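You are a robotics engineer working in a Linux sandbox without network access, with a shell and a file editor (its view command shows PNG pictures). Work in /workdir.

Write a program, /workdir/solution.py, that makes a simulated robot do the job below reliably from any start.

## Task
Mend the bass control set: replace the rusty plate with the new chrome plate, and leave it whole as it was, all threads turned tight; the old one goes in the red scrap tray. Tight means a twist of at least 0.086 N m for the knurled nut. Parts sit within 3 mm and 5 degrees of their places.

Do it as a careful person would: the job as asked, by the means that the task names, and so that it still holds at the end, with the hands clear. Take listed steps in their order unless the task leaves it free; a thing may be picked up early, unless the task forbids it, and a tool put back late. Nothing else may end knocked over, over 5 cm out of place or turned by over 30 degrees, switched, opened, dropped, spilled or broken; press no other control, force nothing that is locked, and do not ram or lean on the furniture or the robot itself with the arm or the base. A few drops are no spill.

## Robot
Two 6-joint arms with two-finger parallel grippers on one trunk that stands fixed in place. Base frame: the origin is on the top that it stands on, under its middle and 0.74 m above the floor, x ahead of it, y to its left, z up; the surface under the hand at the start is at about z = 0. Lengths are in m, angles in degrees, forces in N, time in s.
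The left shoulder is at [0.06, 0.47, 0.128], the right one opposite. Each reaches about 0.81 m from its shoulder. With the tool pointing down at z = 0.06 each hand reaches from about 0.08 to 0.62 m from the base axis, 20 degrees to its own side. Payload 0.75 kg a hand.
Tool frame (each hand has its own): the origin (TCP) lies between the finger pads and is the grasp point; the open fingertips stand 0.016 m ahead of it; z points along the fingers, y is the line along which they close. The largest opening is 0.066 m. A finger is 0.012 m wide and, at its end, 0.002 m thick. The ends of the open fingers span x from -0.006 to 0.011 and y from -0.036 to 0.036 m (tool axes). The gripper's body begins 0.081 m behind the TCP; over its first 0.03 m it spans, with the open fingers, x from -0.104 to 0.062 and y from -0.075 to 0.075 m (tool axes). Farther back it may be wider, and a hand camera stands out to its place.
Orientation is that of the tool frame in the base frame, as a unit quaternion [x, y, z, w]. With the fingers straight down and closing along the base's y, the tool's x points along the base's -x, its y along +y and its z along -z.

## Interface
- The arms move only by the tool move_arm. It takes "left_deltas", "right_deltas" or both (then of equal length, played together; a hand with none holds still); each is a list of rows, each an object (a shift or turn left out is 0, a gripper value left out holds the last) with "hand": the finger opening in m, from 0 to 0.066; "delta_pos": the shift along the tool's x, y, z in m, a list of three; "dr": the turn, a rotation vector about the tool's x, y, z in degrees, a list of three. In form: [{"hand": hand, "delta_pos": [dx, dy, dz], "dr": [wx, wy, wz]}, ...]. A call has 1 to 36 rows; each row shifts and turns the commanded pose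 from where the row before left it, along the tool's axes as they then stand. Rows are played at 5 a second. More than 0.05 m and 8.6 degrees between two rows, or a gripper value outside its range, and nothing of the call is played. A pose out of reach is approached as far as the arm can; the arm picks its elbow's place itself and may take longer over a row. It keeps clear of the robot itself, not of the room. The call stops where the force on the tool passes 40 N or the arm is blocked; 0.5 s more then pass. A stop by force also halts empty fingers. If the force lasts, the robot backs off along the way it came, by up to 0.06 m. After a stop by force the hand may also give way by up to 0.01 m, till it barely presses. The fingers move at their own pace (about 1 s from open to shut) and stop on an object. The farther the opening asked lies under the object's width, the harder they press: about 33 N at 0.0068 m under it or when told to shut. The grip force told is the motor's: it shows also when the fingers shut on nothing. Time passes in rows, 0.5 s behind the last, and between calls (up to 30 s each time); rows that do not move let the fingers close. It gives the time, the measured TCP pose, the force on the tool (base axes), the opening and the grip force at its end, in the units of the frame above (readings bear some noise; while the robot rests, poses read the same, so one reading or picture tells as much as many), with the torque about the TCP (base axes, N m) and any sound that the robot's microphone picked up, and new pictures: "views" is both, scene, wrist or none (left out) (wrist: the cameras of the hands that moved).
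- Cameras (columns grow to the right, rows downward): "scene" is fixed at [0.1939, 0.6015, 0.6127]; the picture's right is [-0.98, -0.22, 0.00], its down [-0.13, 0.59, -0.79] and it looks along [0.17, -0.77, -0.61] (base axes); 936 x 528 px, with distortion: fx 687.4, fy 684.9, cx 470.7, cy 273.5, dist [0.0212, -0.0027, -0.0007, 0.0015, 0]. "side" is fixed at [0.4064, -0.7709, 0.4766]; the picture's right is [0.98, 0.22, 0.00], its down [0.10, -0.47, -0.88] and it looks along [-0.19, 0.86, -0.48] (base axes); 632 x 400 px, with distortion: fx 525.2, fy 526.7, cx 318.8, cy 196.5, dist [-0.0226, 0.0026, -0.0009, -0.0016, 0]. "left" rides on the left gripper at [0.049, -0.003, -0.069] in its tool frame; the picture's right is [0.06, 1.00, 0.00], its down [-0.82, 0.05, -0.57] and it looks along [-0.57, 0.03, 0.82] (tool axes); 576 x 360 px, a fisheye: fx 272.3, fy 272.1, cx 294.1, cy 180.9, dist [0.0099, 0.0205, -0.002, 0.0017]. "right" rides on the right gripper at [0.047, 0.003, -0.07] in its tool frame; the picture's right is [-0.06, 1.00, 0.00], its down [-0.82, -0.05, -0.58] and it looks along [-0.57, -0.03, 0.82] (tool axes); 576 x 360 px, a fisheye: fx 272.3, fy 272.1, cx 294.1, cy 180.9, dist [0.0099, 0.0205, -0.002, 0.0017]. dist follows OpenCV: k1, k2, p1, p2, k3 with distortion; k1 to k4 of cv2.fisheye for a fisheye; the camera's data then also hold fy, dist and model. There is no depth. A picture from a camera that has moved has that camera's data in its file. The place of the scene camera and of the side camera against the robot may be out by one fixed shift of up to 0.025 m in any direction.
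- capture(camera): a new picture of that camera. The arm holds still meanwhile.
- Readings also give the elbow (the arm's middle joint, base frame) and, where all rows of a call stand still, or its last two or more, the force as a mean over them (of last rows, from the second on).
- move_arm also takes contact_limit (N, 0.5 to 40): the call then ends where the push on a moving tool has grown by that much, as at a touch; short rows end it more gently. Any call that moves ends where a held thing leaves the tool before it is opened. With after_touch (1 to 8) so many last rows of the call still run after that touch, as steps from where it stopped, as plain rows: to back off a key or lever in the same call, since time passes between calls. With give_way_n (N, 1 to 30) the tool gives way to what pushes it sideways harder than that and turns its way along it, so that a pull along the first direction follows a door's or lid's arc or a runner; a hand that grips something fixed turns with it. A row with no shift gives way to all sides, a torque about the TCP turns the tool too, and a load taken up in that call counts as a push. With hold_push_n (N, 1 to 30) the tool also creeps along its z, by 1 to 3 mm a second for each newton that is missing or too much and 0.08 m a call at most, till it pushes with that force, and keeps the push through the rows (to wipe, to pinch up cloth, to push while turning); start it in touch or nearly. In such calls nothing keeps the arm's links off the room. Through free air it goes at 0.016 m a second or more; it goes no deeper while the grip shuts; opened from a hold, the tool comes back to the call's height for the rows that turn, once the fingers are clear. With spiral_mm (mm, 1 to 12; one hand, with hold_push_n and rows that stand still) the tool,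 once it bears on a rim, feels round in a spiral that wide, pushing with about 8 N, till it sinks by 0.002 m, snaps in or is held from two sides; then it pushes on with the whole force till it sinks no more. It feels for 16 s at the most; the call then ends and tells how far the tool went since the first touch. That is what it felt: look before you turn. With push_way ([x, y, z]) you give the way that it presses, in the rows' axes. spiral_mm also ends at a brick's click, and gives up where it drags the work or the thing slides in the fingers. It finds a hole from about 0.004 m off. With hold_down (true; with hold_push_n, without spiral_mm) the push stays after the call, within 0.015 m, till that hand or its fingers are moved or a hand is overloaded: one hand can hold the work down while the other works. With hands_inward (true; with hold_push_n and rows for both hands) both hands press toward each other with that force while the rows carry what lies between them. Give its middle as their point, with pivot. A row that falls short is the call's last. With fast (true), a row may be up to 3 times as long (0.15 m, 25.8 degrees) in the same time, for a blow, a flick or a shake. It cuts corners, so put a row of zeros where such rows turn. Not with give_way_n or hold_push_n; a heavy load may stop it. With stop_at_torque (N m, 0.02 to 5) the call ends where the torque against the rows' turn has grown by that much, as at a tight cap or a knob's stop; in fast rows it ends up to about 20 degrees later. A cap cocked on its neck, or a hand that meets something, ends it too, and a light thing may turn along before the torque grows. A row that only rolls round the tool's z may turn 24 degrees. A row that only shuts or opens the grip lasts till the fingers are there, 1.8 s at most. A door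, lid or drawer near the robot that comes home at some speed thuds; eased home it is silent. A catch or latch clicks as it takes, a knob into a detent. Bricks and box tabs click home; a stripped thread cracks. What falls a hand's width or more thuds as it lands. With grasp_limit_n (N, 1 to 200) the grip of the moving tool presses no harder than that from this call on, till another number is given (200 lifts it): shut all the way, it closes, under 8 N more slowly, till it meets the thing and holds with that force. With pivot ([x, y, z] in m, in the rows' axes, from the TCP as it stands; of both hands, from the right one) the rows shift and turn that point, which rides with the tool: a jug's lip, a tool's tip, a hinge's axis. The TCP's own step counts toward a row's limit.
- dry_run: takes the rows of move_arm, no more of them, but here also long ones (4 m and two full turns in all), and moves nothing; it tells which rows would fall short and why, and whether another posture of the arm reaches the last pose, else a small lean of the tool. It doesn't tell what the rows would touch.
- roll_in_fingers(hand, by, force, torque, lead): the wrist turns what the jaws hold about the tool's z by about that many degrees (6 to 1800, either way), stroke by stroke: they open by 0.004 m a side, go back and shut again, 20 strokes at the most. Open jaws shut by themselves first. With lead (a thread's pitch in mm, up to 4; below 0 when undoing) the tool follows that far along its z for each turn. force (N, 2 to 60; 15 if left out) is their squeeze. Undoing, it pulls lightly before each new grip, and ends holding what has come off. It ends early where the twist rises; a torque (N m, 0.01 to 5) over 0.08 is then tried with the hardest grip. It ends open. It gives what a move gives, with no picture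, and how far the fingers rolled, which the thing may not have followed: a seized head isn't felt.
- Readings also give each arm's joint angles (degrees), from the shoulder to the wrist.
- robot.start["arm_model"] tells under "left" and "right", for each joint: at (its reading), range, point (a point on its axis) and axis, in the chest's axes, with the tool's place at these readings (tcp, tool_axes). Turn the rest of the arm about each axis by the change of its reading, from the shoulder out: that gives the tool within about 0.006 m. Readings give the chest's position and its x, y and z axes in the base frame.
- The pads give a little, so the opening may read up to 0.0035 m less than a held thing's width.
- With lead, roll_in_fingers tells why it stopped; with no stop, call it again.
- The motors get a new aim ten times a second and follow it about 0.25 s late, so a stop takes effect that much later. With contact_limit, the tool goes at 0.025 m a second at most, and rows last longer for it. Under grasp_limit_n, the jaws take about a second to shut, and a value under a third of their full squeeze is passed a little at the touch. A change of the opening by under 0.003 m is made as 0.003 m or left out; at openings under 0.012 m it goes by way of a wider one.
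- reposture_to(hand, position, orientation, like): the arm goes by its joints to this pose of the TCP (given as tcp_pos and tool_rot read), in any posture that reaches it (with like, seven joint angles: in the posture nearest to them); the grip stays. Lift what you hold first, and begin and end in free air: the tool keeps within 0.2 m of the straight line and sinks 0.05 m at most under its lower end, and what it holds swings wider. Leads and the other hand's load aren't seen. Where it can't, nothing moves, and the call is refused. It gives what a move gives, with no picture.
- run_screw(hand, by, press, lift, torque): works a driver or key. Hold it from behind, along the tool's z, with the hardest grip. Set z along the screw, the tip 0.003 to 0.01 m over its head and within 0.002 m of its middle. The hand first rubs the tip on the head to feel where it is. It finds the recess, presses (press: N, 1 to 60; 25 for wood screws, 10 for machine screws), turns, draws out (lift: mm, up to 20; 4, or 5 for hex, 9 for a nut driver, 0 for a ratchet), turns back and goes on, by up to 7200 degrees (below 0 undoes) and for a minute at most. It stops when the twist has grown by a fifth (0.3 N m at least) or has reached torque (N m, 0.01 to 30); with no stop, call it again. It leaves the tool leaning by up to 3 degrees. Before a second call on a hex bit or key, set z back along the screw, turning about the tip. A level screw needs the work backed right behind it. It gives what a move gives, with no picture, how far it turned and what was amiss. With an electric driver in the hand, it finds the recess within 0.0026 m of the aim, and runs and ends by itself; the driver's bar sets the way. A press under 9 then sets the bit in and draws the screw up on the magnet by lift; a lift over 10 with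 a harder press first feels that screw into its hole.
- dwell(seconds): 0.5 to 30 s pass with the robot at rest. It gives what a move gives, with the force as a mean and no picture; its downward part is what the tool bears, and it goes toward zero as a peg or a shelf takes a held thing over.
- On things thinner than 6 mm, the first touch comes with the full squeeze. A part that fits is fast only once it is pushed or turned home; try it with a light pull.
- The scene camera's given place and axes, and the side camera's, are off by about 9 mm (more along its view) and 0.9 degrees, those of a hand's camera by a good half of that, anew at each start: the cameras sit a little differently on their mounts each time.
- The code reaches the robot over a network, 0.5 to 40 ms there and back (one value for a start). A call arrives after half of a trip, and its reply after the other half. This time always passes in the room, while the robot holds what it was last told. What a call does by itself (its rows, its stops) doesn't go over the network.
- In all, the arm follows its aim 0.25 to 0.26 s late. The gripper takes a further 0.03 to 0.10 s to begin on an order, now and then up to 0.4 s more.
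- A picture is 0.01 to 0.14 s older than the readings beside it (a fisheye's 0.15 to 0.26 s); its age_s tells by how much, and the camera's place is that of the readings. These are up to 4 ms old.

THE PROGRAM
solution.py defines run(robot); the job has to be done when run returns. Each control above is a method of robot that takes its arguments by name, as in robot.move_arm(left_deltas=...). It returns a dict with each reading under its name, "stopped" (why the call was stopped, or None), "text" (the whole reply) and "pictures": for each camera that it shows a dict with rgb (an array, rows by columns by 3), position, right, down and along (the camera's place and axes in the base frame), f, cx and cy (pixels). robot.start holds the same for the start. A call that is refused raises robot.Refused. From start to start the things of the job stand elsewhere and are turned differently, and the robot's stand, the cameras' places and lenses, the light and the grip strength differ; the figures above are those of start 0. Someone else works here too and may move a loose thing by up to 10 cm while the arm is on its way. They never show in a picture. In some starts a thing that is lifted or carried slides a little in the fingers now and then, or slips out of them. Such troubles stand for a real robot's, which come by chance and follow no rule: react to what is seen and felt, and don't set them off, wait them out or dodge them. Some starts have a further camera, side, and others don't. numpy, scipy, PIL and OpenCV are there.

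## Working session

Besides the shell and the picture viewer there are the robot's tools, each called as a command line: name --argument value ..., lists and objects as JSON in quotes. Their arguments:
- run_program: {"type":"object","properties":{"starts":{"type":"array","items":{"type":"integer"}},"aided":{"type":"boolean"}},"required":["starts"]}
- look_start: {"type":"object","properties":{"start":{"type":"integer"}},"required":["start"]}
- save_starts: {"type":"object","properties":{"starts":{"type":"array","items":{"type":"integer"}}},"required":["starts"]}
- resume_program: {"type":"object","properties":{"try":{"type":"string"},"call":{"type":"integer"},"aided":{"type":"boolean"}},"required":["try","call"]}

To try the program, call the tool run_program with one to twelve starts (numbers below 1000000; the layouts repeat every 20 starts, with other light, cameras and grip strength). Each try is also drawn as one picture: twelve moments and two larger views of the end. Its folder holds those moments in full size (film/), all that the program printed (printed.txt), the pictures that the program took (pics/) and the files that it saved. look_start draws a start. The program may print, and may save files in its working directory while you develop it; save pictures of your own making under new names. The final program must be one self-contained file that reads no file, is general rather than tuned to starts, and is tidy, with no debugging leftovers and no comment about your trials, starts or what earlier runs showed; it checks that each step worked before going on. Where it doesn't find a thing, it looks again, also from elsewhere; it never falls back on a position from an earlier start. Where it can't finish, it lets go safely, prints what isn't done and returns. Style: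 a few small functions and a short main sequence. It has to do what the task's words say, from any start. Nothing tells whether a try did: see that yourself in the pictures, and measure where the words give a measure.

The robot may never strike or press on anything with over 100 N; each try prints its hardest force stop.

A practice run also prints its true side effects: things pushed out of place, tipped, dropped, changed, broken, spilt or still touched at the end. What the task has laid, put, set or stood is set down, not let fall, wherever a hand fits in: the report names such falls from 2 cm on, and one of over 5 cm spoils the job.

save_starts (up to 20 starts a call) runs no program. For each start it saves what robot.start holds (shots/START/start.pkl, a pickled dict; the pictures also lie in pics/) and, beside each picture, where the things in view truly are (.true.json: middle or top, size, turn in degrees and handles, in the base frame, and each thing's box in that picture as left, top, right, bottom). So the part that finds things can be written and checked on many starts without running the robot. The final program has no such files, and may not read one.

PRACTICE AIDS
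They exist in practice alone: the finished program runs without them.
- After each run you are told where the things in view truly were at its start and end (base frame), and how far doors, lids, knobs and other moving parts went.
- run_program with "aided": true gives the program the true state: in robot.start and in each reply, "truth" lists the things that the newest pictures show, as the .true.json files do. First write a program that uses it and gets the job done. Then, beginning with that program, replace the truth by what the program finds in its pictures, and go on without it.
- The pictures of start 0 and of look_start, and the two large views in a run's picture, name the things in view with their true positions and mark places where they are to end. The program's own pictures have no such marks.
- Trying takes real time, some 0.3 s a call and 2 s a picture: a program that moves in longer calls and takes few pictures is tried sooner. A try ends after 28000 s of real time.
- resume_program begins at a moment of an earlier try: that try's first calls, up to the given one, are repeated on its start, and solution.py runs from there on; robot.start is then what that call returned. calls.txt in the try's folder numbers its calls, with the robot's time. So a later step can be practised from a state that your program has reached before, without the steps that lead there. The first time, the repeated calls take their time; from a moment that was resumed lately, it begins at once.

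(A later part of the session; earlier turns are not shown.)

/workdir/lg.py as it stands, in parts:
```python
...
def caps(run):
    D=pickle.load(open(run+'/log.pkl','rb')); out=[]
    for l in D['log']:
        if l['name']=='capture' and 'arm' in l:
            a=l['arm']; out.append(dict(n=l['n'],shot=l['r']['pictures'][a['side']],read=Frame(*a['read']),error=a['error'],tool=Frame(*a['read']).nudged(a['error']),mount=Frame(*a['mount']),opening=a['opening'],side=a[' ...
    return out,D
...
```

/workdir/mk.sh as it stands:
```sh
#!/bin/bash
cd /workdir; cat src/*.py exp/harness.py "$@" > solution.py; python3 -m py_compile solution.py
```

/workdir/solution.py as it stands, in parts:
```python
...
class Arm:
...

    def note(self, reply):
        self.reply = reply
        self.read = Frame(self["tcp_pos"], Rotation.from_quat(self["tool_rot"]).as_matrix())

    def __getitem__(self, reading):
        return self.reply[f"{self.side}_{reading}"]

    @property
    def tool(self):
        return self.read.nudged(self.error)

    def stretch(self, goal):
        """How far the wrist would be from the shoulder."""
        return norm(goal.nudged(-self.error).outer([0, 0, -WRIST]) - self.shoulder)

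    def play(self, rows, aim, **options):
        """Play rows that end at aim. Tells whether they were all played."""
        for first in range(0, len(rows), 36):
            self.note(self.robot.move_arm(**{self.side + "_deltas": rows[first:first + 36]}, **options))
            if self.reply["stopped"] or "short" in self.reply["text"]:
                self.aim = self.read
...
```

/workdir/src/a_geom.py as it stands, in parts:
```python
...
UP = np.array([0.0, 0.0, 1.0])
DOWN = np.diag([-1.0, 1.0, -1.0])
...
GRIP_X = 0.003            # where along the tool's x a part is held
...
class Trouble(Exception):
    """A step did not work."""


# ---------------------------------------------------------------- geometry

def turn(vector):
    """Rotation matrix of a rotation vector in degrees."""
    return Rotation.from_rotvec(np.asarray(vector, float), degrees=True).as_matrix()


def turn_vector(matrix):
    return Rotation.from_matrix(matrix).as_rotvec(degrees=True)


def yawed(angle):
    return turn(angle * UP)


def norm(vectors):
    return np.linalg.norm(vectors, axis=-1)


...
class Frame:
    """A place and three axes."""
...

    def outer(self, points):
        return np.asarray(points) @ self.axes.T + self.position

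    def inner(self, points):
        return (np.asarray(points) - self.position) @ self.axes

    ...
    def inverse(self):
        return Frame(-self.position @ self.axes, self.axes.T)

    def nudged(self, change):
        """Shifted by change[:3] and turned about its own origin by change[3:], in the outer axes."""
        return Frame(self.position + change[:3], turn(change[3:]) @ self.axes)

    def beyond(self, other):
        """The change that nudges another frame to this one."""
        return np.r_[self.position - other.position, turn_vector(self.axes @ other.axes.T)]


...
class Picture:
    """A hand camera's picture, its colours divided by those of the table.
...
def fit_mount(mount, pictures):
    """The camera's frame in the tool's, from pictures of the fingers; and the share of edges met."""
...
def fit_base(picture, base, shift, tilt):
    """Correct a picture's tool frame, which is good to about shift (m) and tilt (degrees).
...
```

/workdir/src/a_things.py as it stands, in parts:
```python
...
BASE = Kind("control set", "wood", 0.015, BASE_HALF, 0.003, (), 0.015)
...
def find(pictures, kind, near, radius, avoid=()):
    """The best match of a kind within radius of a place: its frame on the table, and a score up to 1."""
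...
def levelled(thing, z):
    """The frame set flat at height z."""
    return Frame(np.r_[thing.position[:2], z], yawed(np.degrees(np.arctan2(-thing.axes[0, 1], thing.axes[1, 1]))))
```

View /workdir/pics/m1.png

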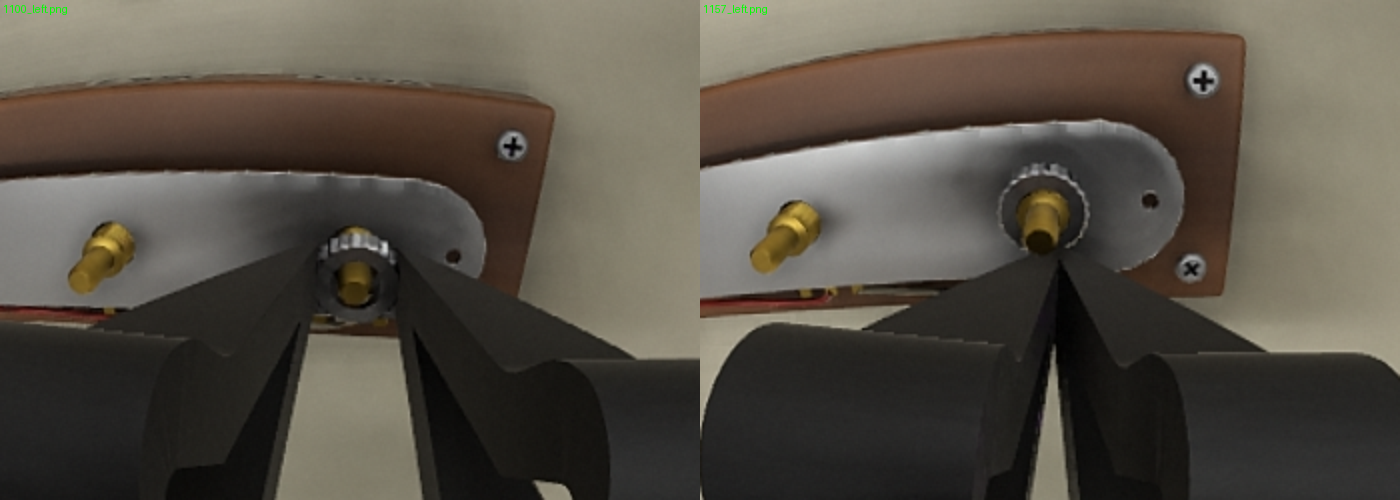

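```bash
cd /workdir; cat > src/b_arm.py <<'E'


# ---------------------------------------------------------------- arms

WRIST = 0.2               # from the TCP back to the wrist joint
REACH = 0.592             # from the shoulder to the wrist, with the elbow still bent
CRUISE = 0.102            # TCP height at which a carried part clears the set
JOINT_STIFFNESS = 245.0   # N m / rad


def raised(frame, height):
    return Frame(frame.position + height * UP, frame.axes)


def over(frame):
    return raised(frame, max(CRUISE - frame.position[2], 0))


def rows_between(start, end, stride, swing=8):
    spin = turn_vector(start.axes.T @ end.axes)
    count = int(max(norm(end.position - start.position) / stride, norm(spin) / swing)) + 1
    shift = start.inner(end.position) / count
    return [{"delta_pos": (shift @ turn(spin * k / count)).tolist(), "dr": (spin / count).tolist()}
            for k in range(count)]


class Arm:
    """One arm: what it was told (aim), what its motors read (read) and where it truly is (tool)."""

    def __init__(self, robot, side):
        self.robot, self.side = robot, side
        self.sign = 1 if side == "left" else -1
        self.shoulder = np.array([0.06, 0.47 * self.sign, 0.128])
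        self.note(robot.start)
        self.aim = self.read
        self.sag = np.zeros(6)                        # from the aim to the reading, at rest
        self.error = np.zeros(6)                      # from the reading to the true frame ...
        self.twist = Frame(np.zeros(3), np.eye(3))    # ... and the last joint's own part of that
        self.drag = 4.0                               # the force that friction shows on the way down
        self.held = None
        shot = robot.start["pictures"][side]
        axes = Rotation.from_matrix(np.c_[shot["right"], shot["down"], shot["along"]]).as_matrix()
        self.mount = self.read.inverse() @ Frame(shot["position"], axes)

    def note(self, reply):
        self.reply = reply
        self.read = Frame(self["tcp_pos"], Rotation.from_quat(self["tool_rot"]).as_matrix())

    def __getitem__(self, reading):
        return self.reply[f"{self.side}_{reading}"]

    @property
    def tool(self):
        return self.true(self.read)

    def true(self, read):
        return read.nudged(self.error) @ self.twist

    def aim_for(self, goal):
        return (goal @ self.twist.inverse()).nudged(-self.error).nudged(-self.sag)

    def correct(self, tool):
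        """Learn that the hand is truly at this frame."""
        tilt = Rotation.align_vectors(tool.axes[:, 2], self.read.axes[:, 2])[0]
        self.error = np.r_[tool.position - self.read.position, tilt.as_rotvec(degrees=True)]
        self.twist = self.read.nudged(self.error).inverse() @ tool

    def stretch(self, goal):
        """How far the wrist would be from the shoulder."""
        return norm(goal.outer([0, 0, -WRIST]) - self.shoulder)

    def wrist_turn(self, frame):
        """The angle that the last joint takes for a frame that points about downward."""
        outward = frame.outer([0, 0, -WRIST]) - self.shoulder
        return (frame.yaw - np.degrees(np.arctan2(outward[1], outward[0])) + 180) % 360 - 180

    def reaches(self, goal):
        """Whether the hand can come down on a frame from above."""
        if self.stretch(over(goal)) > REACH or abs(self.wrist_turn(goal)) > 150:
            return False
        swing = self.wrist_turn(self.tool) - self.wrist_turn(goal)
        path = [self.aim @ Frame(np.zeros(3), yawed(swing)), self.aim_for(over(goal)), self.aim_for(goal)]
        rows = [{"dr": [0, 0, swing]}] + rows_between(*path[:2], 1, 360) + rows_between(*path[1:], 1, 360)
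        return "short" not in self.robot.dry_run(**{self.side + "_deltas": rows})["text"]

    def play(self, rows, aim, **options):
        """Play rows that end at aim. Tells whether they were all played."""
        for first in range(0, len(rows), 36):
            self.note(self.robot.move_arm(**{self.side + "_deltas": rows[first:first + 36]}, **options))
            whole = not self.reply["stopped"] and "short" not in self.reply["text"]
            if not whole:
                break
        self.aim = aim if whole else self.read.nudged(-self.sag)
        if self.held and ("left the tool" in self.reply["text"] or self["gripper_width"] < self.held.half[0]):
            self.held = None
            raise Dropped
        return whole

    def steer(self, aim, stride=0.03, still=0):
        """Lead the aim along a straight line to a new one."""
        return self.play(rows_between(self.aim, aim, stride) + [{}] * still, aim)

    def shift(self, vector):
        return self.steer(self.aim.nudged(np.r_[vector, 0, 0, 0]), stride=0.015)

    def move(self, goal, still=0):
        """Move to a true frame, turning the wrist the way round that its range allows."""
        swing = self.wrist_turn(self.tool) - self.wrist_turn(goal)
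        if abs(swing) > 100:
            self.roll(swing)
        return self.steer(self.aim_for(goal), still=still)

    def travel(self, goal):
        """Go over everything to the point above a goal, arriving from above."""
        if self.tool.position[2] < CRUISE - 0.005:
            self.shift((CRUISE + 0.012 - self.tool.position[2]) * UP)
        self.move(raised(over(goal), 0.012))
        self.steer(raised(self.aim, -0.012), stride=0.004)

    def fingers(self, opening):
        self.held = None
        self.play([{"hand": opening}, {}, {}], self.aim)

    def roll(self, angle):
        """Turn about the axis of the held part; clockwise from above is positive."""
        count = int(abs(angle) / 23) + 1
        pivot = Frame([GRIP_X, 0, 0], np.eye(3))
        aim = self.aim @ pivot @ Frame(np.zeros(3), yawed(angle)) @ pivot.inverse()
        return self.play([{"dr": [0, 0, angle / count]}] * count, aim, pivot=[GRIP_X, 0, 0])

    def relax(self):
        """Take the strain out of shoulder and elbow, so that the hand neither presses nor drifts."""
        for _ in range(2):
            self.note(self.robot.dwell(seconds=0.6))
            wrist = self.read.outer([0, 0, -WRIST])
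            axis = np.cross(UP, wrist - self.shoulder)
            change = np.zeros(6)
            for joint in (self.shoulder, self["elbow"]):
                spin = axis * (axis @ np.cross(wrist - joint, self["mean force"])) / (axis @ axis) / JOINT_STIFFNESS
                change += np.r_[np.cross(spin, self.read.position - joint), np.degrees(spin)]
            self.steer(self.aim.nudged(change))

    def glide(self, goal, push=6.0, step=0.0025):
        """Go straight up or down to a true frame in short steps, steering sideways by the readings.

        The joints keep sliding one way, so their friction does not upset the steering.
        Tells whether the goal's height was reached before the hand pushed or pulled that hard.
        """
        way = np.sign(goal.position[2] - self.tool.position[2])
        limit = self.drag + push
        for _ in range(80):
            miss = goal.position - self.tool.position
            if way * miss[2] < 0.0004:
                return True
            rise = way * np.clip(abs(miss[2]), 0.001, step * (2 if abs(miss[2]) > 0.02 else 1))
            sideways = np.clip(0.6 * miss[:2], -abs(rise), abs(rise))
            if not self.shift(np.r_[sideways, rise]) or -way * self["wrist_force"][2] > limit:
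                break
            if way < 0 and miss[2] < -0.01:
                self.drag += 0.15 * np.clip(self["wrist_force"][2] - self.drag, -1, 1)
                self.sag += 0.15 * (self.read.beyond(self.aim) - self.sag)
        return False

    def touch(self, goal, push=3.5):
        """Come down on something that is expected at a true frame. Returns how much higher it was met."""
        if self.tool.position[2] < goal.position[2] + 0.006 or self.glide(raised(goal, 0.005)):
            self.glide(raised(goal, -0.007), push, step=0.0015)
        return self.tool.position[2] - goal.position[2]

    def align(self, goal):
        """One correction of the hand's turn and of its place in plan."""
        change = goal.beyond(self.tool)
        change[2] = -0.003
        self.steer(self.aim.nudged(change))

    def picture(self):
        shot = self.robot.capture(camera=self.side)["pictures"][self.side]
        return Picture(shot, self.tool, self.mount, self["gripper_width"], self.held.half if self.held else (0, 0))

    def retire(self):
        """Go to the arm's own side, out of the other's way."""
        self.travel(Frame([0.25, 0.38 * self.sign, 0.2], DOWN))

    def calibrate(self):
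        """Place the camera against the fingers, with the bare table behind them."""
        for x, y, pitch in ((0.25, 0.25, 20), (0.22, 0.38, 25), (0.3, 0.15, 30)):
            self.move(Frame([x, y * self.sign, 0.22], turn([0, pitch, 0]) @ DOWN))
            pictures = []
            for opening in (0.025, 0.066):
                self.fingers(opening)
                pictures.append(self.picture())
            mount, met = fit_mount(self.mount, pictures)
            if met > 0.65:
                self.mount = mount
                return
        raise Trouble(f"the {self.side} camera does not show the fingers")

    def look_around(self, x=0.25, y=0.12):
        """Pictures of the table from one place high above it, each with the hand's reading."""
        views = []
        self.travel(Frame([x, y * self.sign, 0.25], DOWN))
        for pitch in (30, 7, -16):
            axes = turn([0, pitch, 0]) @ DOWN
            self.move(Frame([x, y * self.sign, 0.33] - axes @ self.mount.position, axes), still=2)
            views.append((self.picture(), self.read))
        return views
E
python3 - <<'E'
s=open('/workdir/src/a_geom.py').read()
s=s.replace('''    """A step did not work."""
''','''    """A step did not work."""


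class Dropped(Trouble):
    """What the hand carried has left it."""
''')
s=s.replace('''    def outer(self, points):''','''    @property
    def yaw(self):
        """How far its y is turned from the y of the outer frame, seen from above."""
        return np.degrees(np.arctan2(-self.axes[0, 1], self.axes[1, 1]))

    def outer(self, points):''')
open('/workdir/src/a_geom.py','w').write(s)
s=open('/workdir/src/a_things.py').read()
s=s.replace("yawed(np.degrees(np.arctan2(-thing.axes[0, 1], thing.axes[1, 1])))","yawed(thing.yaw)")
open('/workdir/src/a_things.py','w').write(s)
E
cat > exp/harness.py <<'E'

import pickle as _pk, os as _os
np.set_printoptions(precision=2,suppress=True,linewidth=200)
LOG=[]; ARMS={}
_init=Arm.__init__
def _init2(s,robot,side): _init(s,robot,side); ARMS[side]=s
Arm.__init__=_init2
def _plain(v):
    if isinstance(v,Frame): return ('F',v.position,v.axes)
    if isinstance(v,Kind): return ('K',v.name)
    if isinstance(v,Arm): return ('A',v.side)
    if isinstance(v,Picture): return ('P',v.shot,_plain(v.tool),_plain(v.mount),v.opening,v.held)
    if isinstance(v,dict): return {k:_plain(x) for k,x in v.items()}
    if isinstance(v,list): return [_plain(x) for x in v]
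    if isinstance(v,tuple): return ('T',[_plain(x) for x in v])
    return v
def _live(v):
    if isinstance(v,tuple):
        if v[0]=='F': return Frame(v[1],v[2])
        if v[0]=='K': return [k for k in globals().values() if isinstance(k,Kind) and k.name==v[1]][0]
        if v[0]=='A': return ARMS[v[1]]
        if v[0]=='P': return Picture(v[1],_live(v[2]),_live(v[3]),v[4],v[5])
        return tuple(_live(x) for x in v[1])
    if isinstance(v,dict): return {k:_live(x) for k,x in v.items()}
    if isinstance(v,list): return [_live(x) for x in v]
    return v
_pinit=Picture.__init__
def _pinit2(s,shot,*a): _pinit(s,shot,*a); s.shot=shot
Picture.__init__=_pinit2
class Spy:
    def __init__(s,robot): s._r=robot; s.start=robot.start; s.Refused=robot.Refused; s.n=0
    def __getattr__(s,name):
        f=getattr(s._r,name)
        def call(**k):
            r=f(**k); s.n+=1
            rec=dict(n=s.n,name=name,k=k,r=dict(r))
            if name=='capture':
                a=ARMS.get(k['camera'])
                if a is not None: rec['arm']=dict(read=(a.read.position,a.read.axes),tool=(a.tool.position,a.tool.axes),error=a.error.copy(),mount=(a.mount.position,a.mount.axes),opening=a['gripper_width'],side=a.side,held=tuple(a.held.half) if a.held else (0,0))
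            LOG.append(rec)
            if name not in('capture','dry_run') and text(r): print('   [%d %s] %s'%(s.n,name,text(r)[:150]))
            return r
        return call
def truth(robot,name): return [t for t in robot.start['truth'] if t['name']==name]
def run(robot):
    spy=Spy(robot)
    try: main(spy)
    finally: _pk.dump(dict(log=LOG,start=dict(robot.start)),open('log.pkl','wb'))
def show(a,tag=''):
    print(tag,'n',a.robot.n,'tool',(a.tool.position*1000).round(1),'lag',((a.read.position-a.aim.position)*1000).round(1),turn_vector(a.read.axes@a.aim.axes.T).round(1),'F',np.array(a['wrist_force']).round(0),'w %.1f g %.0f'%(a['gripper_width']*1000,a['grasp_force']),a.reply['stopped'] or '')
def text(r): return ' / '.join(l for l in r['text'].split('\n') if l and not l.startswith(('left_','right_','chest','time','left joints','right joints')))
def mm(v): return (np.asarray(v)*1000).round(1)
def err(a): return np.r_[a.error*[1e3,1e3,1e3,1,1,1],turn_vector(a.twist.axes)[2]].round(1)
E
python3 - <<'E'
s=open('/workdir/lg.py').read()
s=s.replace("tool=Frame(*a['read']).nudged(a['error'])","tool=Frame(*a['tool']) if 'tool' in a else Frame(*a['read']).nudged(a['error'])")
open('/workdir/lg.py','w').write(s)
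E
cat > exp/s1.py <<'E'
def main(robot):
    L,R=Arm(robot,'left'),Arm(robot,'right'); base=Frame(np.array(truth(robot,'rusty plate')[0]['centre'])*[1,1,0],np.eye(3))
    L.calibrate(); L.retire(); R.calibrate()
    for a in (R,L):
        V=a.look_around(); F,s=find([v[0] for v in V],BASE,np.array([0.3,0.03]),0.25); print(a.side,mm(F.position-base.position),F.yaw.round(),round(s,2))
        for lean in (0,8,16,24):
            g=Frame(base.position,turn([-lean*a.sign,0,0]))@Frame([0,0.04*a.sign,0.14],DOWN)
            if a.stretch(g)<REACH: break
        a.travel(g); p=a.picture(); t,met=fit_base(p,base,0.008,4); a.correct(t); print(lean,met,err(a))
        a.glide(raised(a.tool,-0.04)); print('drag',round(a.drag,1),mm(a.sag[:3]),end=' '); p=a.picture(); t,met=fit_base(p,base,0.003,1); a.correct(t); print(met,err(a))
        a.fingers(0); print('grip',a['grasp_force']); a.retire()
E
./mk.sh exp/s1.py
```

```text
(no output)
```

run_program --starts '[0,1,2,3,5,6,7,8,9,12]' --aided true

```text
start 0: the program ran to its end; ended at 71 s after 67 calls; force stops 0; side effects: none; picture: runs/021_start0/film.png
truly, at the start (base frame, m): chrome plate middle [0.268, 0.137, 0.019], turned -23.0 degrees; knurled nut middle [0.366, 0.012, 0.039], turned -90.0 degrees; dome knob middle [0.366, 0.012, 0.053], turned -90.0 degrees; knurled nut middle [0.366, -0.04, 0.039], turned -90.0 degrees; dome knob middle [0.366, -0.04, 0.053], turned -90.0 degrees; knurled nut middle [0.366, -0.092, 0.039], turned -90.0 degrees; dome knob middle [0.366, -0.092, 0.053], turned -90.0 degrees; rusty plate middle [0.366, -0.04, 0.035], turned -90.0 degrees; red scrap tray top [0.318, -0.256, 0.004], turned -88.0 degrees; scrap tray middle [0.318, -0.256, 0.014],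 turned -88.0 degrees; plate rest middle [0.268, 0.137, 0.009], turned -113.0 degrees; leaflet middle [0.608, 0.037, 0.133], turned -94.0 degrees; ferrite bar middle [0.296, -0.48, 0.018], turned -90.0 degrees; keeper bar middle [0.351, -0.48, 0.018], turned -90.0 degrees; ribbed board middle [0.351, -0.48, 0.007], turned -90.0 degrees; keeper bar middle [0.406, -0.48, 0.018], turned -90.0 degrees
truly, at the end (base frame, m): chrome plate middle [0.268, 0.137, 0.019], turned -23.0 degrees; knurled nut middle [0.366, 0.012, 0.039], turned -90.0 degrees; dome knob middle [0.366, 0.012, 0.053], turned -90.0 degrees; knurled nut middle [0.366, -0.04, 0.039], turned -90.0 degrees; dome knob middle [0.366, -0.04, 0.053], turned -90.0 degrees; knurled nut middle [0.366, -0.092, 0.039], turned -90.0 degrees; dome knob middle [0.366, -0.092, 0.053], turned -90.0 degrees; rusty plate middle [0.366, -0.04, 0.035], turned -90.0 degrees; red scrap tray top [0.318, -0.256, 0.004], turned -88.0 degrees; ferrite bar middle [0.296, -0.48, 0.018], turned -90.0 degrees; keeper bar middle [0.351, -0.48, 0.018], turned -90.0 degrees; ribbed board middle [0.351, -0.48, 0.007], turned -90.0 degrees; scrap tray middle [0.318, -0.256, 0.014], turned -88.0 degrees; keeper bar middle [0.406, -0.48, 0.018], turned -90.0 degrees; plate rest middle [0.268, 0.137, 0.009], turned -113.0 degrees; pickup base middle [0.291, -0.66, 0.023], turned -90.0 degrees
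right [-14.  -8.   0.] -0.0 0.73
0 [53 32 34] [-1.3  6.7  0.5 -0.1 -3.3 -0.  -0.8]
drag 3.6 [0.2 0.8 3.3] [33 26 30] [-1.5  7.  -0.5 -0.  -3.3 -0.  -1.2]
grip 24.5
left [-8.  2.  0.] -0.0 0.77
8 [57 26 35] [ 0.9 -2.3  2.8  0.5 -0.9  0.1  0.2]
drag 3.7 [ 0.5 -1.8  3.5] [33 22 33] [ 0.3 -1.4  0.9  0.5 -1.   0.2  0.5]
grip 23.6

start 1: the program ran to its end; ended at 67 s after 64 calls; force stops 0; side effects: none; picture: runs/021_start1/film.png
truly, at the start (base frame, m): chrome plate middle [0.405, 0.202, 0.019], turned 32.0 degrees; knurled nut middle [0.316, 0.062, 0.039], turned -90.0 degrees; dome knob middle [0.316, 0.062, 0.053], turned -90.0 degrees; knurled nut middle [0.316, 0.01, 0.039], turned -90.0 degrees; dome knob middle [0.316, 0.01, 0.053], turned -90.0 degrees; knurled nut middle [0.316, -0.042, 0.039], turned -90.0 degrees; dome knob middle [0.316, -0.042, 0.053], turned -90.0 degrees; rusty plate middle [0.316, 0.01, 0.035], turned -90.0 degrees; red scrap tray top [0.223, -0.042, 0.004], turned 5.0 degrees; scrap tray middle [0.223, -0.042, 0.014], turned 5.0 degrees; plate rest middle [0.405, 0.202, 0.009], turned -58.0 degrees; leaflet middle [0.492, -0.111, 0.133], turned -82.0 degrees; keeper bar middle [0.301, -0.43, 0.018], turned -90.0 degrees; ferrite bar middle [0.246, -0.43, 0.018], turned -90.0 degrees
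truly, at the end (base frame, m): chrome plate middle [0.405, 0.202, 0.019], turned 32.0 degrees; knurled nut middle [0.316, 0.062, 0.039], turned -90.0 degrees; dome knob middle [0.316, 0.062, 0.053], turned -90.0 degrees; knurled nut middle [0.316, 0.01, 0.039], turned -90.0 degrees; dome knob middle [0.316, 0.01, 0.053], turned -90.0 degrees; knurled nut middle [0.316, -0.042, 0.039], turned -90.0 degrees; dome knob middle [0.316, -0.042, 0.053], turned -90.0 degrees; rusty plate middle [0.316, 0.01, 0.035], turned -90.0 degrees; red scrap tray top [0.223, -0.042, 0.004], turned 5.0 degrees; ferrite bar middle [0.246, -0.43, 0.018], turned -90.0 degrees; keeper bar middle [0.301, -0.43, 0.018], turned -90.0 degrees; ribbed board middle [0.301, -0.43, 0.007], turned -90.0 degrees; keeper bar middle [0.356, -0.43, 0.018], turned -90.0 degrees; pickup base middle [0.241, -0.61, 0.023], turned -90.0 degrees; plate rest middle [0.405, 0.202, 0.009], turned -58.0 degrees; pickup shell middle [0.361, -0.61, 0.011], turned -90.0 degrees
right [10.  6.  0.] -0.0 0.57
0 [46 29 28] [ 2.9 -6.   0.7 -1.7  1.1 -0.  -2. ]
drag 3.9 [-0.8  1.8  4.9] [43 24 26] [ 2.9 -6.5 -0.5 -1.9  1.2 -0.  -2. ]
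grip 22.7
left [-22.  10.   0.] -0.0 0.73
0 [55 32 40] [ -2.6 -12.3   0.1  -0.7  -5.1   0.    0.8]
drag 4.1 [ 0.2 -0.9  3.8] [24 27 36] [ -3.1 -12.9  -0.3  -0.7  -5.1   0.    1.3]
grip 25.7

start 2: the program ran to its end; ended at 70 s after 66 calls; force stops 0; side effects: none; picture: runs/021_start2/film.png
truly, at the start (base frame, m): chrome plate middle [0.242, 0.136, 0.019], turned -10.0 degrees; knurled nut middle [0.366, 0.112, 0.039], turned -90.0 degrees; dome knob middle [0.366, 0.112, 0.053], turned -90.0 degrees; knurled nut middle [0.366, 0.06, 0.039], turned -90.0 degrees; dome knob middle [0.366, 0.06, 0.053], turned -90.0 degrees; knurled nut middle [0.366, 0.008, 0.039], turned -90.0 degrees; dome knob middle [0.366, 0.008, 0.053], turned -90.0 degrees; rusty plate middle [0.366, 0.06, 0.035], turned -90.0 degrees; red scrap tray top [0.34, -0.152, 0.004], turned -96.0 degrees; plate rest middle [0.242, 0.136, 0.009], turned -100.0 degrees; scrap tray middle [0.34, -0.152, 0.014], turned -96.0 degrees; leaflet middle [0.588, 0.034, 0.133], turned -89.0 degrees; keeper bar middle [0.351, -0.38, 0.018], turned -90.0 degrees; ferrite bar middle [0.296, -0.38, 0.018], turned -90.0 degrees; keeper bar middle [0.406, -0.38, 0.018], turned -90.0 degrees; ribbed board middle [0.351, -0.38, 0.007], turned -90.0 degrees
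truly, at the end (base frame, m): chrome plate middle [0.242, 0.136, 0.019], turned -10.0 degrees; knurled nut middle [0.366, 0.112, 0.039], turned -90.0 degrees; dome knob middle [0.366, 0.112, 0.053], turned -90.0 degrees; knurled nut middle [0.366, 0.06, 0.039], turned -90.0 degrees; dome knob middle [0.366, 0.06, 0.053], turned -90.0 degrees; knurled nut middle [0.366, 0.008, 0.039], turned -90.0 degrees; dome knob middle [0.366, 0.008, 0.053], turned -90.0 degrees; rusty plate middle [0.366, 0.06, 0.035], turned -90.0 degrees; red scrap tray top [0.34, -0.152, 0.004], turned -96.0 degrees; ferrite bar middle [0.296, -0.38, 0.018], turned -90.0 degrees; keeper bar middle [0.351, -0.38, 0.018], turned -90.0 degrees; ribbed board middle [0.351, -0.38, 0.007], turned -90.0 degrees; keeper bar middle [0.406, -0.38, 0.018], turned -90.0 degrees; pickup base middle [0.291, -0.56, 0.023], turned -90.0 degrees; pickup shell middle [0.411, -0.56, 0.011], turned -90.0 degrees; scrap tray middle [0.34, -0.152, 0.014], turned -96.0 degrees
right [10. -8.  0.] -0.0 0.77
8 [57 24 31] [-0.7 -0.8  3.2  1.1  1.5  0.3  0.1]
drag 3.9 [0.3 0.8 3.4] [41 22 29] [-0.8 -1.1  2.3  1.4  1.5  0.2  0.3]
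grip 26.3
left [10. 24.  0.] 4.0 0.72
0 [49 32 40] [-3.4 -6.5  1.8 -3.6  0.1 -0.   3.8]
drag 4.1 [ 0.3 -1.8  4.5] [27 23 22] [-4.2 -6.4  0.7 -3.4 -0.1 -0.   3.3]
grip 25.5

start 3: the program ran to its end; ended at 71 s after 65 calls; force stops 0; side effects: none; picture: runs/021_start3/film.png
truly, at the start (base frame, m): chrome plate middle [0.34, 0.235, 0.019], turned -22.0 degrees; knurled nut middle [0.316, 0.062, 0.039], turned -90.0 degrees; dome knob middle [0.316, 0.062, 0.053], turned -90.0 degrees; knurled nut middle [0.316, 0.01, 0.039], turned -90.0 degrees; dome knob middle [0.316, 0.01, 0.053], turned -90.0 degrees; knurled nut middle [0.316, -0.042, 0.039], turned -90.0 degrees; dome knob middle [0.316, -0.042, 0.053], turned -90.0 degrees; rusty plate middle [0.316, 0.01, 0.035], turned -90.0 degrees; red scrap tray top [0.362, -0.218, 0.004], turned -111.0 degrees; plate rest middle [0.34, 0.235, 0.009], turned -112.0 degrees; scrap tray middle [0.362, -0.218, 0.014], turned -111.0 degrees; leaflet middle [0.562, 0.09, 0.133], turned -93.0 degrees; keeper bar middle [0.356, -0.43, 0.018], turned -90.0 degrees; keeper bar middle [0.301, -0.43, 0.018], turned -90.0 degrees; ribbed board middle [0.301, -0.43, 0.007], turned -90.0 degrees; ferrite bar middle [0.246, -0.43, 0.018], turned -90.0 degrees
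truly, at the end (base frame, m): chrome plate middle [0.34, 0.235, 0.019], turned -22.0 degrees; knurled nut middle [0.316, 0.062, 0.039], turned -90.0 degrees; dome knob middle [0.316, 0.062, 0.053], turned -90.0 degrees; knurled nut middle [0.316, 0.01, 0.039], turned -90.0 degrees; dome knob middle [0.316, 0.01, 0.053], turned -90.0 degrees; knurled nut middle [0.316, -0.042, 0.039], turned -90.0 degrees; dome knob middle [0.316, -0.042, 0.053], turned -90.0 degrees; rusty plate middle [0.316, 0.01, 0.035], turned -90.0 degrees; red scrap tray top [0.362, -0.218, 0.004], turned -111.0 degrees; ferrite bar middle [0.246, -0.43, 0.018], turned -90.0 degrees; keeper bar middle [0.301, -0.43, 0.018], turned -90.0 degrees; ribbed board middle [0.301, -0.43, 0.007], turned -90.0 degrees; keeper bar middle [0.356, -0.43, 0.018], turned -90.0 degrees; plate rest middle [0.34, 0.235, 0.009], turned -112.0 degrees; scrap tray middle [0.362, -0.218, 0.014], turned -111.0 degrees; pickup base middle [0.241, -0.61, 0.023], turned -90.0 degrees
right [ 8. -6.  0.] -0.0 0.66
0 [61 32 34] [-0.8 -1.   3.5  1.1  2.5  0.   2.1]
drag 3.8 [0.8 0.9 4.9] [34 25 26] [-1.4 -1.   2.9  0.9  2.4  0.   2.3]
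grip 25.6
left [-4. -0.  0.] -0.0 0.75
0 [57 32 42] [-0.6 -1.9  0.5 -0.1 -0.5  0.  -1.2]
drag 3.9 [ 0.3 -1.8  4.5] [30 26 29] [-0.3 -1.6 -0.4 -0.1 -0.6  0.  -1.1]
grip 25.9

start 5: the program ran to its end; ended at 69 s after 65 calls; force stops 0; side effects: none; picture: runs/021_start5/film.png
truly, at the start (base frame, m): chrome plate middle [0.319, 0.135, 0.019], turned -33.0 degrees; knurled nut middle [0.266, 0.012, 0.039], turned -90.0 degrees; dome knob middle [0.266, 0.012, 0.053], turned -90.0 degrees; knurled nut middle [0.266, -0.04, 0.039], turned -90.0 degrees; dome knob middle [0.266, -0.04, 0.053], turned -90.0 degrees; knurled nut middle [0.266, -0.092, 0.039], turned -90.0 degrees; dome knob middle [0.266, -0.092, 0.053], turned -90.0 degrees; rusty plate middle [0.266, -0.04, 0.035], turned -90.0 degrees; red scrap tray top [0.226, -0.277, 0.004], turned -87.0 degrees; leaflet middle [0.529, -0.047, 0.133], turned -86.0 degrees; plate rest middle [0.319, 0.135, 0.009], turned -123.0 degrees; scrap tray middle [0.226, -0.277, 0.014], turned -87.0 degrees; keeper bar middle [0.306, -0.48, 0.018], turned -90.0 degrees; keeper bar middle [0.251, -0.48, 0.018], turned -90.0 degrees; ribbed board middle [0.251, -0.48, 0.007], turned -90.0 degrees; ferrite bar middle [0.196, -0.48, 0.018], turned -90.0 degrees
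truly, at the end (base frame, m): chrome plate middle [0.319, 0.135, 0.019], turned -33.0 degrees; knurled nut middle [0.266, 0.012, 0.039], turned -90.0 degrees; dome knob middle [0.266, 0.012, 0.053], turned -90.0 degrees; knurled nut middle [0.266, -0.04, 0.039], turned -90.0 degrees; dome knob middle [0.266, -0.04, 0.053], turned -90.0 degrees; knurled nut middle [0.266, -0.092, 0.039], turned -90.0 degrees; dome knob middle [0.266, -0.092, 0.053], turned -90.0 degrees; rusty plate middle [0.266, -0.04, 0.035], turned -90.0 degrees; red scrap tray top [0.226, -0.277, 0.004], turned -87.0 degrees; keeper bar middle [0.251, -0.48, 0.018], turned -90.0 degrees; ferrite bar middle [0.196, -0.48, 0.018], turned -90.0 degrees; keeper bar middle [0.306, -0.48, 0.018], turned -90.0 degrees; ribbed board middle [0.251, -0.48, 0.007], turned -90.0 degrees; scrap tray middle [0.226, -0.277, 0.014], turned -87.0 degrees; plate rest middle [0.319, 0.135, 0.009], turned -123.0 degrees; pickup shell middle [0.311, -0.66, 0.011], turned -90.0 degrees
right [ -4. -10.   0.] 4.0 0.57
0 [63 32 34] [-2.4  5.5  1.4  0.9 -0.5  0.   2.3]
drag 3.5 [1.7 0.4 2.5] [29 23 26] [-2.8  5.4  0.7  1.  -0.6  0.   2.4]
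grip 26.2
left [16. 20.  0.] -0.0 0.61
0 [50 32 43] [-3.3  1.1  4.9 -2.8  4.5 -0.1 -2.8]
drag 3.7 [ 1.2 -0.2  5.1] [45 24 34] [-3.4  1.1  4.  -2.5  4.6 -0.1 -3.4]
grip 25.4

start 6: the program ran to its end; ended at 70 s after 66 calls; force stops 0; side effects: none; picture: runs/021_start6/film.png
truly, at the start (base frame, m): chrome plate middle [0.331, 0.147, 0.019], turned -19.0 degrees; knurled nut middle [0.316, 0.012, 0.039], turned -90.0 degrees; dome knob middle [0.316, 0.012, 0.053], turned -90.0 degrees; knurled nut middle [0.316, -0.04, 0.039], turned -90.0 degrees; dome knob middle [0.316, -0.04, 0.053], turned -90.0 degrees; knurled nut middle [0.316, -0.092, 0.039], turned -90.0 degrees; dome knob middle [0.316, -0.092, 0.053], turned -90.0 degrees; rusty plate middle [0.316, -0.04, 0.035], turned -90.0 degrees; red scrap tray top [0.292, -0.256, 0.004], turned -88.0 degrees; plate rest middle [0.331, 0.147, 0.009], turned -109.0 degrees; scrap tray middle [0.292, -0.256, 0.014], turned -88.0 degrees; leaflet middle [0.598, -0.103, 0.133], turned -91.0 degrees; keeper bar middle [0.301, -0.48, 0.018], turned -90.0 degrees; ferrite bar middle [0.246, -0.48, 0.018], turned -90.0 degrees; keeper bar middle [0.356, -0.48, 0.018], turned -90.0 degrees; ribbed board middle [0.301, -0.48, 0.007], turned -90.0 degrees
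truly, at the end (base frame, m): chrome plate middle [0.331, 0.147, 0.019], turned -19.0 degrees; knurled nut middle [0.316, 0.012, 0.039], turned -90.0 degrees; dome knob middle [0.316, 0.012, 0.053], turned -90.0 degrees; knurled nut middle [0.316, -0.04, 0.039], turned -90.0 degrees; dome knob middle [0.316, -0.04, 0.053], turned -90.0 degrees; knurled nut middle [0.316, -0.092, 0.039], turned -90.0 degrees; dome knob middle [0.316, -0.092, 0.053], turned -90.0 degrees; rusty plate middle [0.316, -0.04, 0.035], turned -90.0 degrees; red scrap tray top [0.292, -0.256, 0.004], turned -88.0 degrees; ferrite bar middle [0.246, -0.48, 0.018], turned -90.0 degrees; keeper bar middle [0.301, -0.48, 0.018], turned -90.0 degrees; ribbed board middle [0.301, -0.48, 0.007], turned -90.0 degrees; keeper bar middle [0.356, -0.48, 0.018], turned -90.0 degrees; scrap tray middle [0.292, -0.256, 0.014], turned -88.0 degrees; plate rest middle [0.331, 0.147, 0.009], turned -109.0 degrees; pickup base middle [0.241, -0.66, 0.023], turned -90.0 degrees
right [-2. -4.  0.] -0.0 0.64
0 [53 29 30] [-2.5  4.   1.5 -0.4 -1.  -0.   0.2]
drag 4.1 [-0.1  1.3  3.2] [26 26 20] [-2.   2.7  0.7 -0.2 -1.1 -0.   0.1]
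grip 25.6
left [ 2. 14.  0.] -0.0 0.69
0 [59 32 38] [-2.7 -3.7  4.2 -1.9  1.  -0.  -1.3]
drag 3.9 [ 2.3 -0.1  2.7] [28 22 30] [-3.5 -3.4  3.3 -1.8  0.7 -0.  -1.2]
grip 25.9

start 7: the program ran to its end; ended at 69 s after 67 calls; force stops 0; side effects: none; picture: runs/021_start7/film.png
truly, at the start (base frame, m): chrome plate middle [0.222, 0.254, 0.019], turned 7.0 degrees; knurled nut middle [0.266, 0.112, 0.039], turned -90.0 degrees; dome knob middle [0.266, 0.112, 0.053], turned -90.0 degrees; knurled nut middle [0.266, 0.06, 0.039], turned -90.0 degrees; dome knob middle [0.266, 0.06, 0.053], turned -90.0 degrees; knurled nut middle [0.266, 0.008, 0.039], turned -90.0 degrees; dome knob middle [0.266, 0.008, 0.053], turned -90.0 degrees; rusty plate middle [0.266, 0.06, 0.035], turned -90.0 degrees; red scrap tray top [0.156, -0.04, 0.004], turned -166.0 degrees; scrap tray middle [0.156, -0.04, 0.014], turned -166.0 degrees; leaflet middle [0.522, -0.043, 0.133], turned -97.0 degrees; plate rest middle [0.222, 0.254, 0.009], turned -83.0 degrees; keeper bar middle [0.306, -0.38, 0.018], turned -90.0 degrees; keeper bar middle [0.251, -0.38, 0.018], turned -90.0 degrees; ribbed board middle [0.251, -0.38, 0.007], turned -90.0 degrees; ferrite bar middle [0.196, -0.38, 0.018], turned -90.0 degrees
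truly, at the end (base frame, m): chrome plate middle [0.222, 0.254, 0.019], turned 7.0 degrees; knurled nut middle [0.266, 0.112, 0.039], turned -90.0 degrees; dome knob middle [0.266, 0.112, 0.053], turned -90.0 degrees; knurled nut middle [0.266, 0.06, 0.039], turned -90.0 degrees; dome knob middle [0.266, 0.06, 0.053], turned -90.0 degrees; knurled nut middle [0.266, 0.008, 0.039], turned -90.0 degrees; dome knob middle [0.266, 0.008, 0.053], turned -90.0 degrees; rusty plate middle [0.266, 0.06, 0.035], turned -90.0 degrees; red scrap tray top [0.156, -0.04, 0.004], turned -166.0 degrees; keeper bar middle [0.251, -0.38, 0.018], turned -90.0 degrees; ferrite bar middle [0.196, -0.38, 0.018], turned -90.0 degrees; keeper bar middle [0.306, -0.38, 0.018], turned -90.0 degrees; ribbed board middle [0.251, -0.38, 0.007], turned -90.0 degrees; plate rest middle [0.222, 0.254, 0.009], turned -83.0 degrees; pickup shell middle [0.311, -0.56, 0.011], turned -90.0 degrees; pickup base middle [0.191, -0.56, 0.023], turned -90.0 degrees
right [ 4. -8.  0.] -4.0 0.66
0 [58 32 31] [-1.8  4.3  2.8  0.  -1.9 -0.  -4.1]
drag 3.7 [1.1 0.2 2.3] [33 23 24] [-1.8  4.2  1.5  0.3 -2.  -0.  -4.4]
grip 25.9
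left [4. 4. 0.] -0.0 0.48
0 [59 32 37] [-0.7 -1.3  4.2 -0.4  1.1 -0.  -1.3]
drag 3.9 [ 2.4 -0.9  3.4] [29 25 33] [-0.6 -1.6  3.1 -0.4  1.  -0.  -1.5]
grip 23.1

start 8: the program ran to its end; ended at 70 s after 67 calls; force stops 0; side effects: none; picture: runs/021_start8/film.png
truly, at the start (base frame, m): chrome plate middle [0.244, 0.131, 0.019], turned 15.0 degrees; knurled nut middle [0.366, 0.112, 0.039], turned -90.0 degrees; dome knob middle [0.366, 0.112, 0.053], turned -90.0 degrees; knurled nut middle [0.366, 0.06, 0.039], turned -90.0 degrees; dome knob middle [0.366, 0.06, 0.053], turned -90.0 degrees; knurled nut middle [0.366, 0.008, 0.039], turned -90.0 degrees; dome knob middle [0.366, 0.008, 0.053], turned -90.0 degrees; rusty plate middle [0.366, 0.06, 0.035], turned -90.0 degrees; red scrap tray top [0.282, -0.167, 0.004], turned -58.0 degrees; scrap tray middle [0.282, -0.167, 0.014], turned -58.0 degrees; plate rest middle [0.244, 0.131, 0.009], turned -75.0 degrees; keeper bar middle [0.351, -0.38, 0.018], turned -90.0 degrees; ferrite bar middle [0.296, -0.38, 0.018], turned -90.0 degrees; leaflet middle [0.631, 0.032, 0.133], turned -86.0 degrees; keeper bar middle [0.406, -0.38, 0.018], turned -90.0 degrees; ribbed board middle [0.351, -0.38, 0.007], turned -90.0 degrees
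truly, at the end (base frame, m): chrome plate middle [0.244, 0.131, 0.019], turned 15.0 degrees; knurled nut middle [0.366, 0.112, 0.039], turned -90.0 degrees; dome knob middle [0.366, 0.112, 0.053], turned -90.0 degrees; knurled nut middle [0.366, 0.06, 0.039], turned -90.0 degrees; dome knob middle [0.366, 0.06, 0.053], turned -90.0 degrees; knurled nut middle [0.366, 0.008, 0.039], turned -90.0 degrees; dome knob middle [0.366, 0.008, 0.053], turned -90.0 degrees; rusty plate middle [0.366, 0.06, 0.035], turned -90.0 degrees; red scrap tray top [0.282, -0.167, 0.004], turned -58.0 degrees; ferrite bar middle [0.296, -0.38, 0.018], turned -90.0 degrees; keeper bar middle [0.351, -0.38, 0.018], turned -90.0 degrees; ribbed board middle [0.351, -0.38, 0.007], turned -90.0 degrees; keeper bar middle [0.406, -0.38, 0.018], turned -90.0 degrees; pickup base middle [0.291, -0.56, 0.023], turned -90.0 degrees; scrap tray middle [0.282, -0.167, 0.014], turned -58.0 degrees; pickup shell middle [0.411, -0.56, 0.011], turned -90.0 degrees
right [-10.  -6.   0.] 4.0 0.74
8 [59 26 30] [-1.   2.7  1.4 -0.3 -0.7 -0.1  2.1]
drag 3.4 [0.2 1.  1.9] [36 21 28] [-1.   1.3 -1.1  0.1 -0.9 -0.1  2.1]
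grip 26.3
left [4. 0. 0.] -0.0 0.76
0 [58 32 42] [-0.3  0.8  0.8 -0.4  1.4 -0.  -1.1]
drag 3.6 [-0.1 -2.2  3.7] [32 23 31] [-0.5  0.7  0.5 -0.3  1.2 -0.  -1.4]
grip 25.8

start 9: the program ran to its end; ended at 72 s after 67 calls; force stops 0; side effects: none; picture: runs/021_start9/film.png
truly, at the start (base frame, m): chrome plate middle [0.267, 0.197, 0.019], turned 3.0 degrees; knurled nut middle [0.366, 0.112, 0.039], turned -90.0 degrees; dome knob middle [0.366, 0.112, 0.053], turned -90.0 degrees; knurled nut middle [0.366, 0.06, 0.039], turned -90.0 degrees; dome knob middle [0.366, 0.06, 0.053], turned -90.0 degrees; knurled nut middle [0.366, 0.008, 0.039], turned -90.0 degrees; dome knob middle [0.366, 0.008, 0.053], turned -90.0 degrees; rusty plate middle [0.366, 0.06, 0.035], turned -90.0 degrees; red scrap tray top [0.255, -0.15, 0.004], turned -95.0 degrees; scrap tray middle [0.255, -0.15, 0.014], turned -95.0 degrees; plate rest middle [0.267, 0.197, 0.009], turned -87.0 degrees; leaflet middle [0.623, 0.011, 0.133], turned -84.0 degrees; keeper bar middle [0.351, -0.38, 0.018], turned -90.0 degrees; ferrite bar middle [0.296, -0.38, 0.018], turned -90.0 degrees; keeper bar middle [0.406, -0.38, 0.018], turned -90.0 degrees; ribbed board middle [0.351, -0.38, 0.007], turned -90.0 degrees
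truly, at the end (base frame, m): chrome plate middle [0.267, 0.197, 0.019], turned 3.0 degrees; knurled nut middle [0.366, 0.112, 0.039], turned -90.0 degrees; dome knob middle [0.366, 0.112, 0.053], turned -90.0 degrees; knurled nut middle [0.366, 0.06, 0.039], turned -90.0 degrees; dome knob middle [0.366, 0.06, 0.053], turned -90.0 degrees; knurled nut middle [0.366, 0.008, 0.039], turned -90.0 degrees; dome knob middle [0.366, 0.008, 0.053], turned -90.0 degrees; rusty plate middle [0.366, 0.06, 0.035], turned -90.0 degrees; red scrap tray top [0.255, -0.15, 0.004], turned -95.0 degrees; ferrite bar middle [0.296, -0.38, 0.018], turned -90.0 degrees; keeper bar middle [0.351, -0.38, 0.018], turned -90.0 degrees; ribbed board middle [0.351, -0.38, 0.007], turned -90.0 degrees; keeper bar middle [0.406, -0.38, 0.018], turned -90.0 degrees; pickup base middle [0.291, -0.56, 0.023], turned -90.0 degrees; plate rest middle [0.267, 0.197, 0.009], turned -87.0 degrees; pickup shell middle [0.411, -0.56, 0.011], turned -90.0 degrees
right [-26.   6.   0.] 4.0 0.66
8 [56 24 28] [-0.3  5.7  1.2 -1.8 -2.4 -0.4  3.7]
drag 3.5 [0.6 0.9 1.9] [41 20 28] [ 0.5  3.7 -0.6 -1.3 -2.2 -0.3  3.2]
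grip 25.4
left [ 4. 12.  0.] -0.0 0.77
0 [50 32 41] [-0.7 -3.3  1.4 -1.6  0.6 -0.  -0.1]
drag 3.8 [ 0.9 -1.2  3.5] [39 20 35] [-0.8 -3.1  0.5 -1.5  0.8 -0.  -0.4]
grip 25.7

start 12: the program ran to its end; ended at 71 s after 66 calls; force stops 0; side effects: none; picture: runs/021_start12/film.png
truly, at the start (base frame, m): chrome plate middle [0.283, 0.27, 0.019], turned 22.0 degrees; knurled nut middle [0.366, 0.162, 0.039], turned -90.0 degrees; dome knob middle [0.366, 0.162, 0.053], turned -90.0 degrees; knurled nut middle [0.366, 0.11, 0.039], turned -90.0 degrees; dome knob middle [0.366, 0.11, 0.053], turned -90.0 degrees; knurled nut middle [0.366, 0.058, 0.039], turned -90.0 degrees; dome knob middle [0.366, 0.058, 0.053], turned -90.0 degrees; rusty plate middle [0.366, 0.11, 0.035], turned -90.0 degrees; red scrap tray top [0.461, 0.08, 0.004], turned 170.0 degrees; plate rest middle [0.283, 0.27, 0.009], turned -68.0 degrees; scrap tray middle [0.461, 0.08, 0.014], turned 170.0 degrees; leaflet middle [0.636, 0.106, 0.133], turned -90.0 degrees; ferrite bar middle [0.296, -0.33, 0.018], turned -90.0 degrees; keeper bar middle [0.351, -0.33, 0.018], turned -90.0 degrees; ribbed board middle [0.351, -0.33, 0.007], turned -90.0 degrees; keeper bar middle [0.406, -0.33, 0.018], turned -90.0 degrees
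truly, at the end (base frame, m): chrome plate middle [0.283, 0.27, 0.019], turned 22.0 degrees; knurled nut middle [0.366, 0.162, 0.039], turned -90.0 degrees; dome knob middle [0.366, 0.162, 0.053], turned -90.0 degrees; knurled nut middle [0.366, 0.11, 0.039], turned -90.0 degrees; dome knob middle [0.366, 0.11, 0.053], turned -90.0 degrees; knurled nut middle [0.366, 0.058, 0.039], turned -90.0 degrees; dome knob middle [0.366, 0.058, 0.053], turned -90.0 degrees; rusty plate middle [0.366, 0.11, 0.035], turned -90.0 degrees; red scrap tray top [0.461, 0.08, 0.004], turned 170.0 degrees; ferrite bar middle [0.296, -0.33, 0.018], turned -90.0 degrees; keeper bar middle [0.351, -0.33, 0.018], turned -90.0 degrees; pickup base middle [0.291, -0.51, 0.023], turned -90.0 degrees; ribbed board middle [0.351, -0.33, 0.007], turned -90.0 degrees; plate rest middle [0.283, 0.27, 0.009], turned -68.0 degrees; keeper bar middle [0.406, -0.33, 0.018], turned -90.0 degrees; pickup shell middle [0.411, -0.51, 0.011], turned -90.0 degrees
right [-10. -32.   0.] -0.0 0.69
16 [53 18 31] [-4.5 10.9  2.3  2.1 -3.  -0.9 -2. ]
drag 3.8 [0.4 0.  4.1] [20 13 29] [-4.5 11.6  2.9  1.8 -2.7 -0.8 -1.9]
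grip 24.0
left [-2. 12.  0.] -4.0 0.69
0 [52 32 41] [-1.9 -6.9  1.  -1.5 -1.1 -0.  -3.1]
drag 3.9 [ 0.6 -1.2  3.5] [31 23 29] [-2.  -7.1  0.8 -1.6 -1.3 -0.  -3.1]
grip 17.1
```

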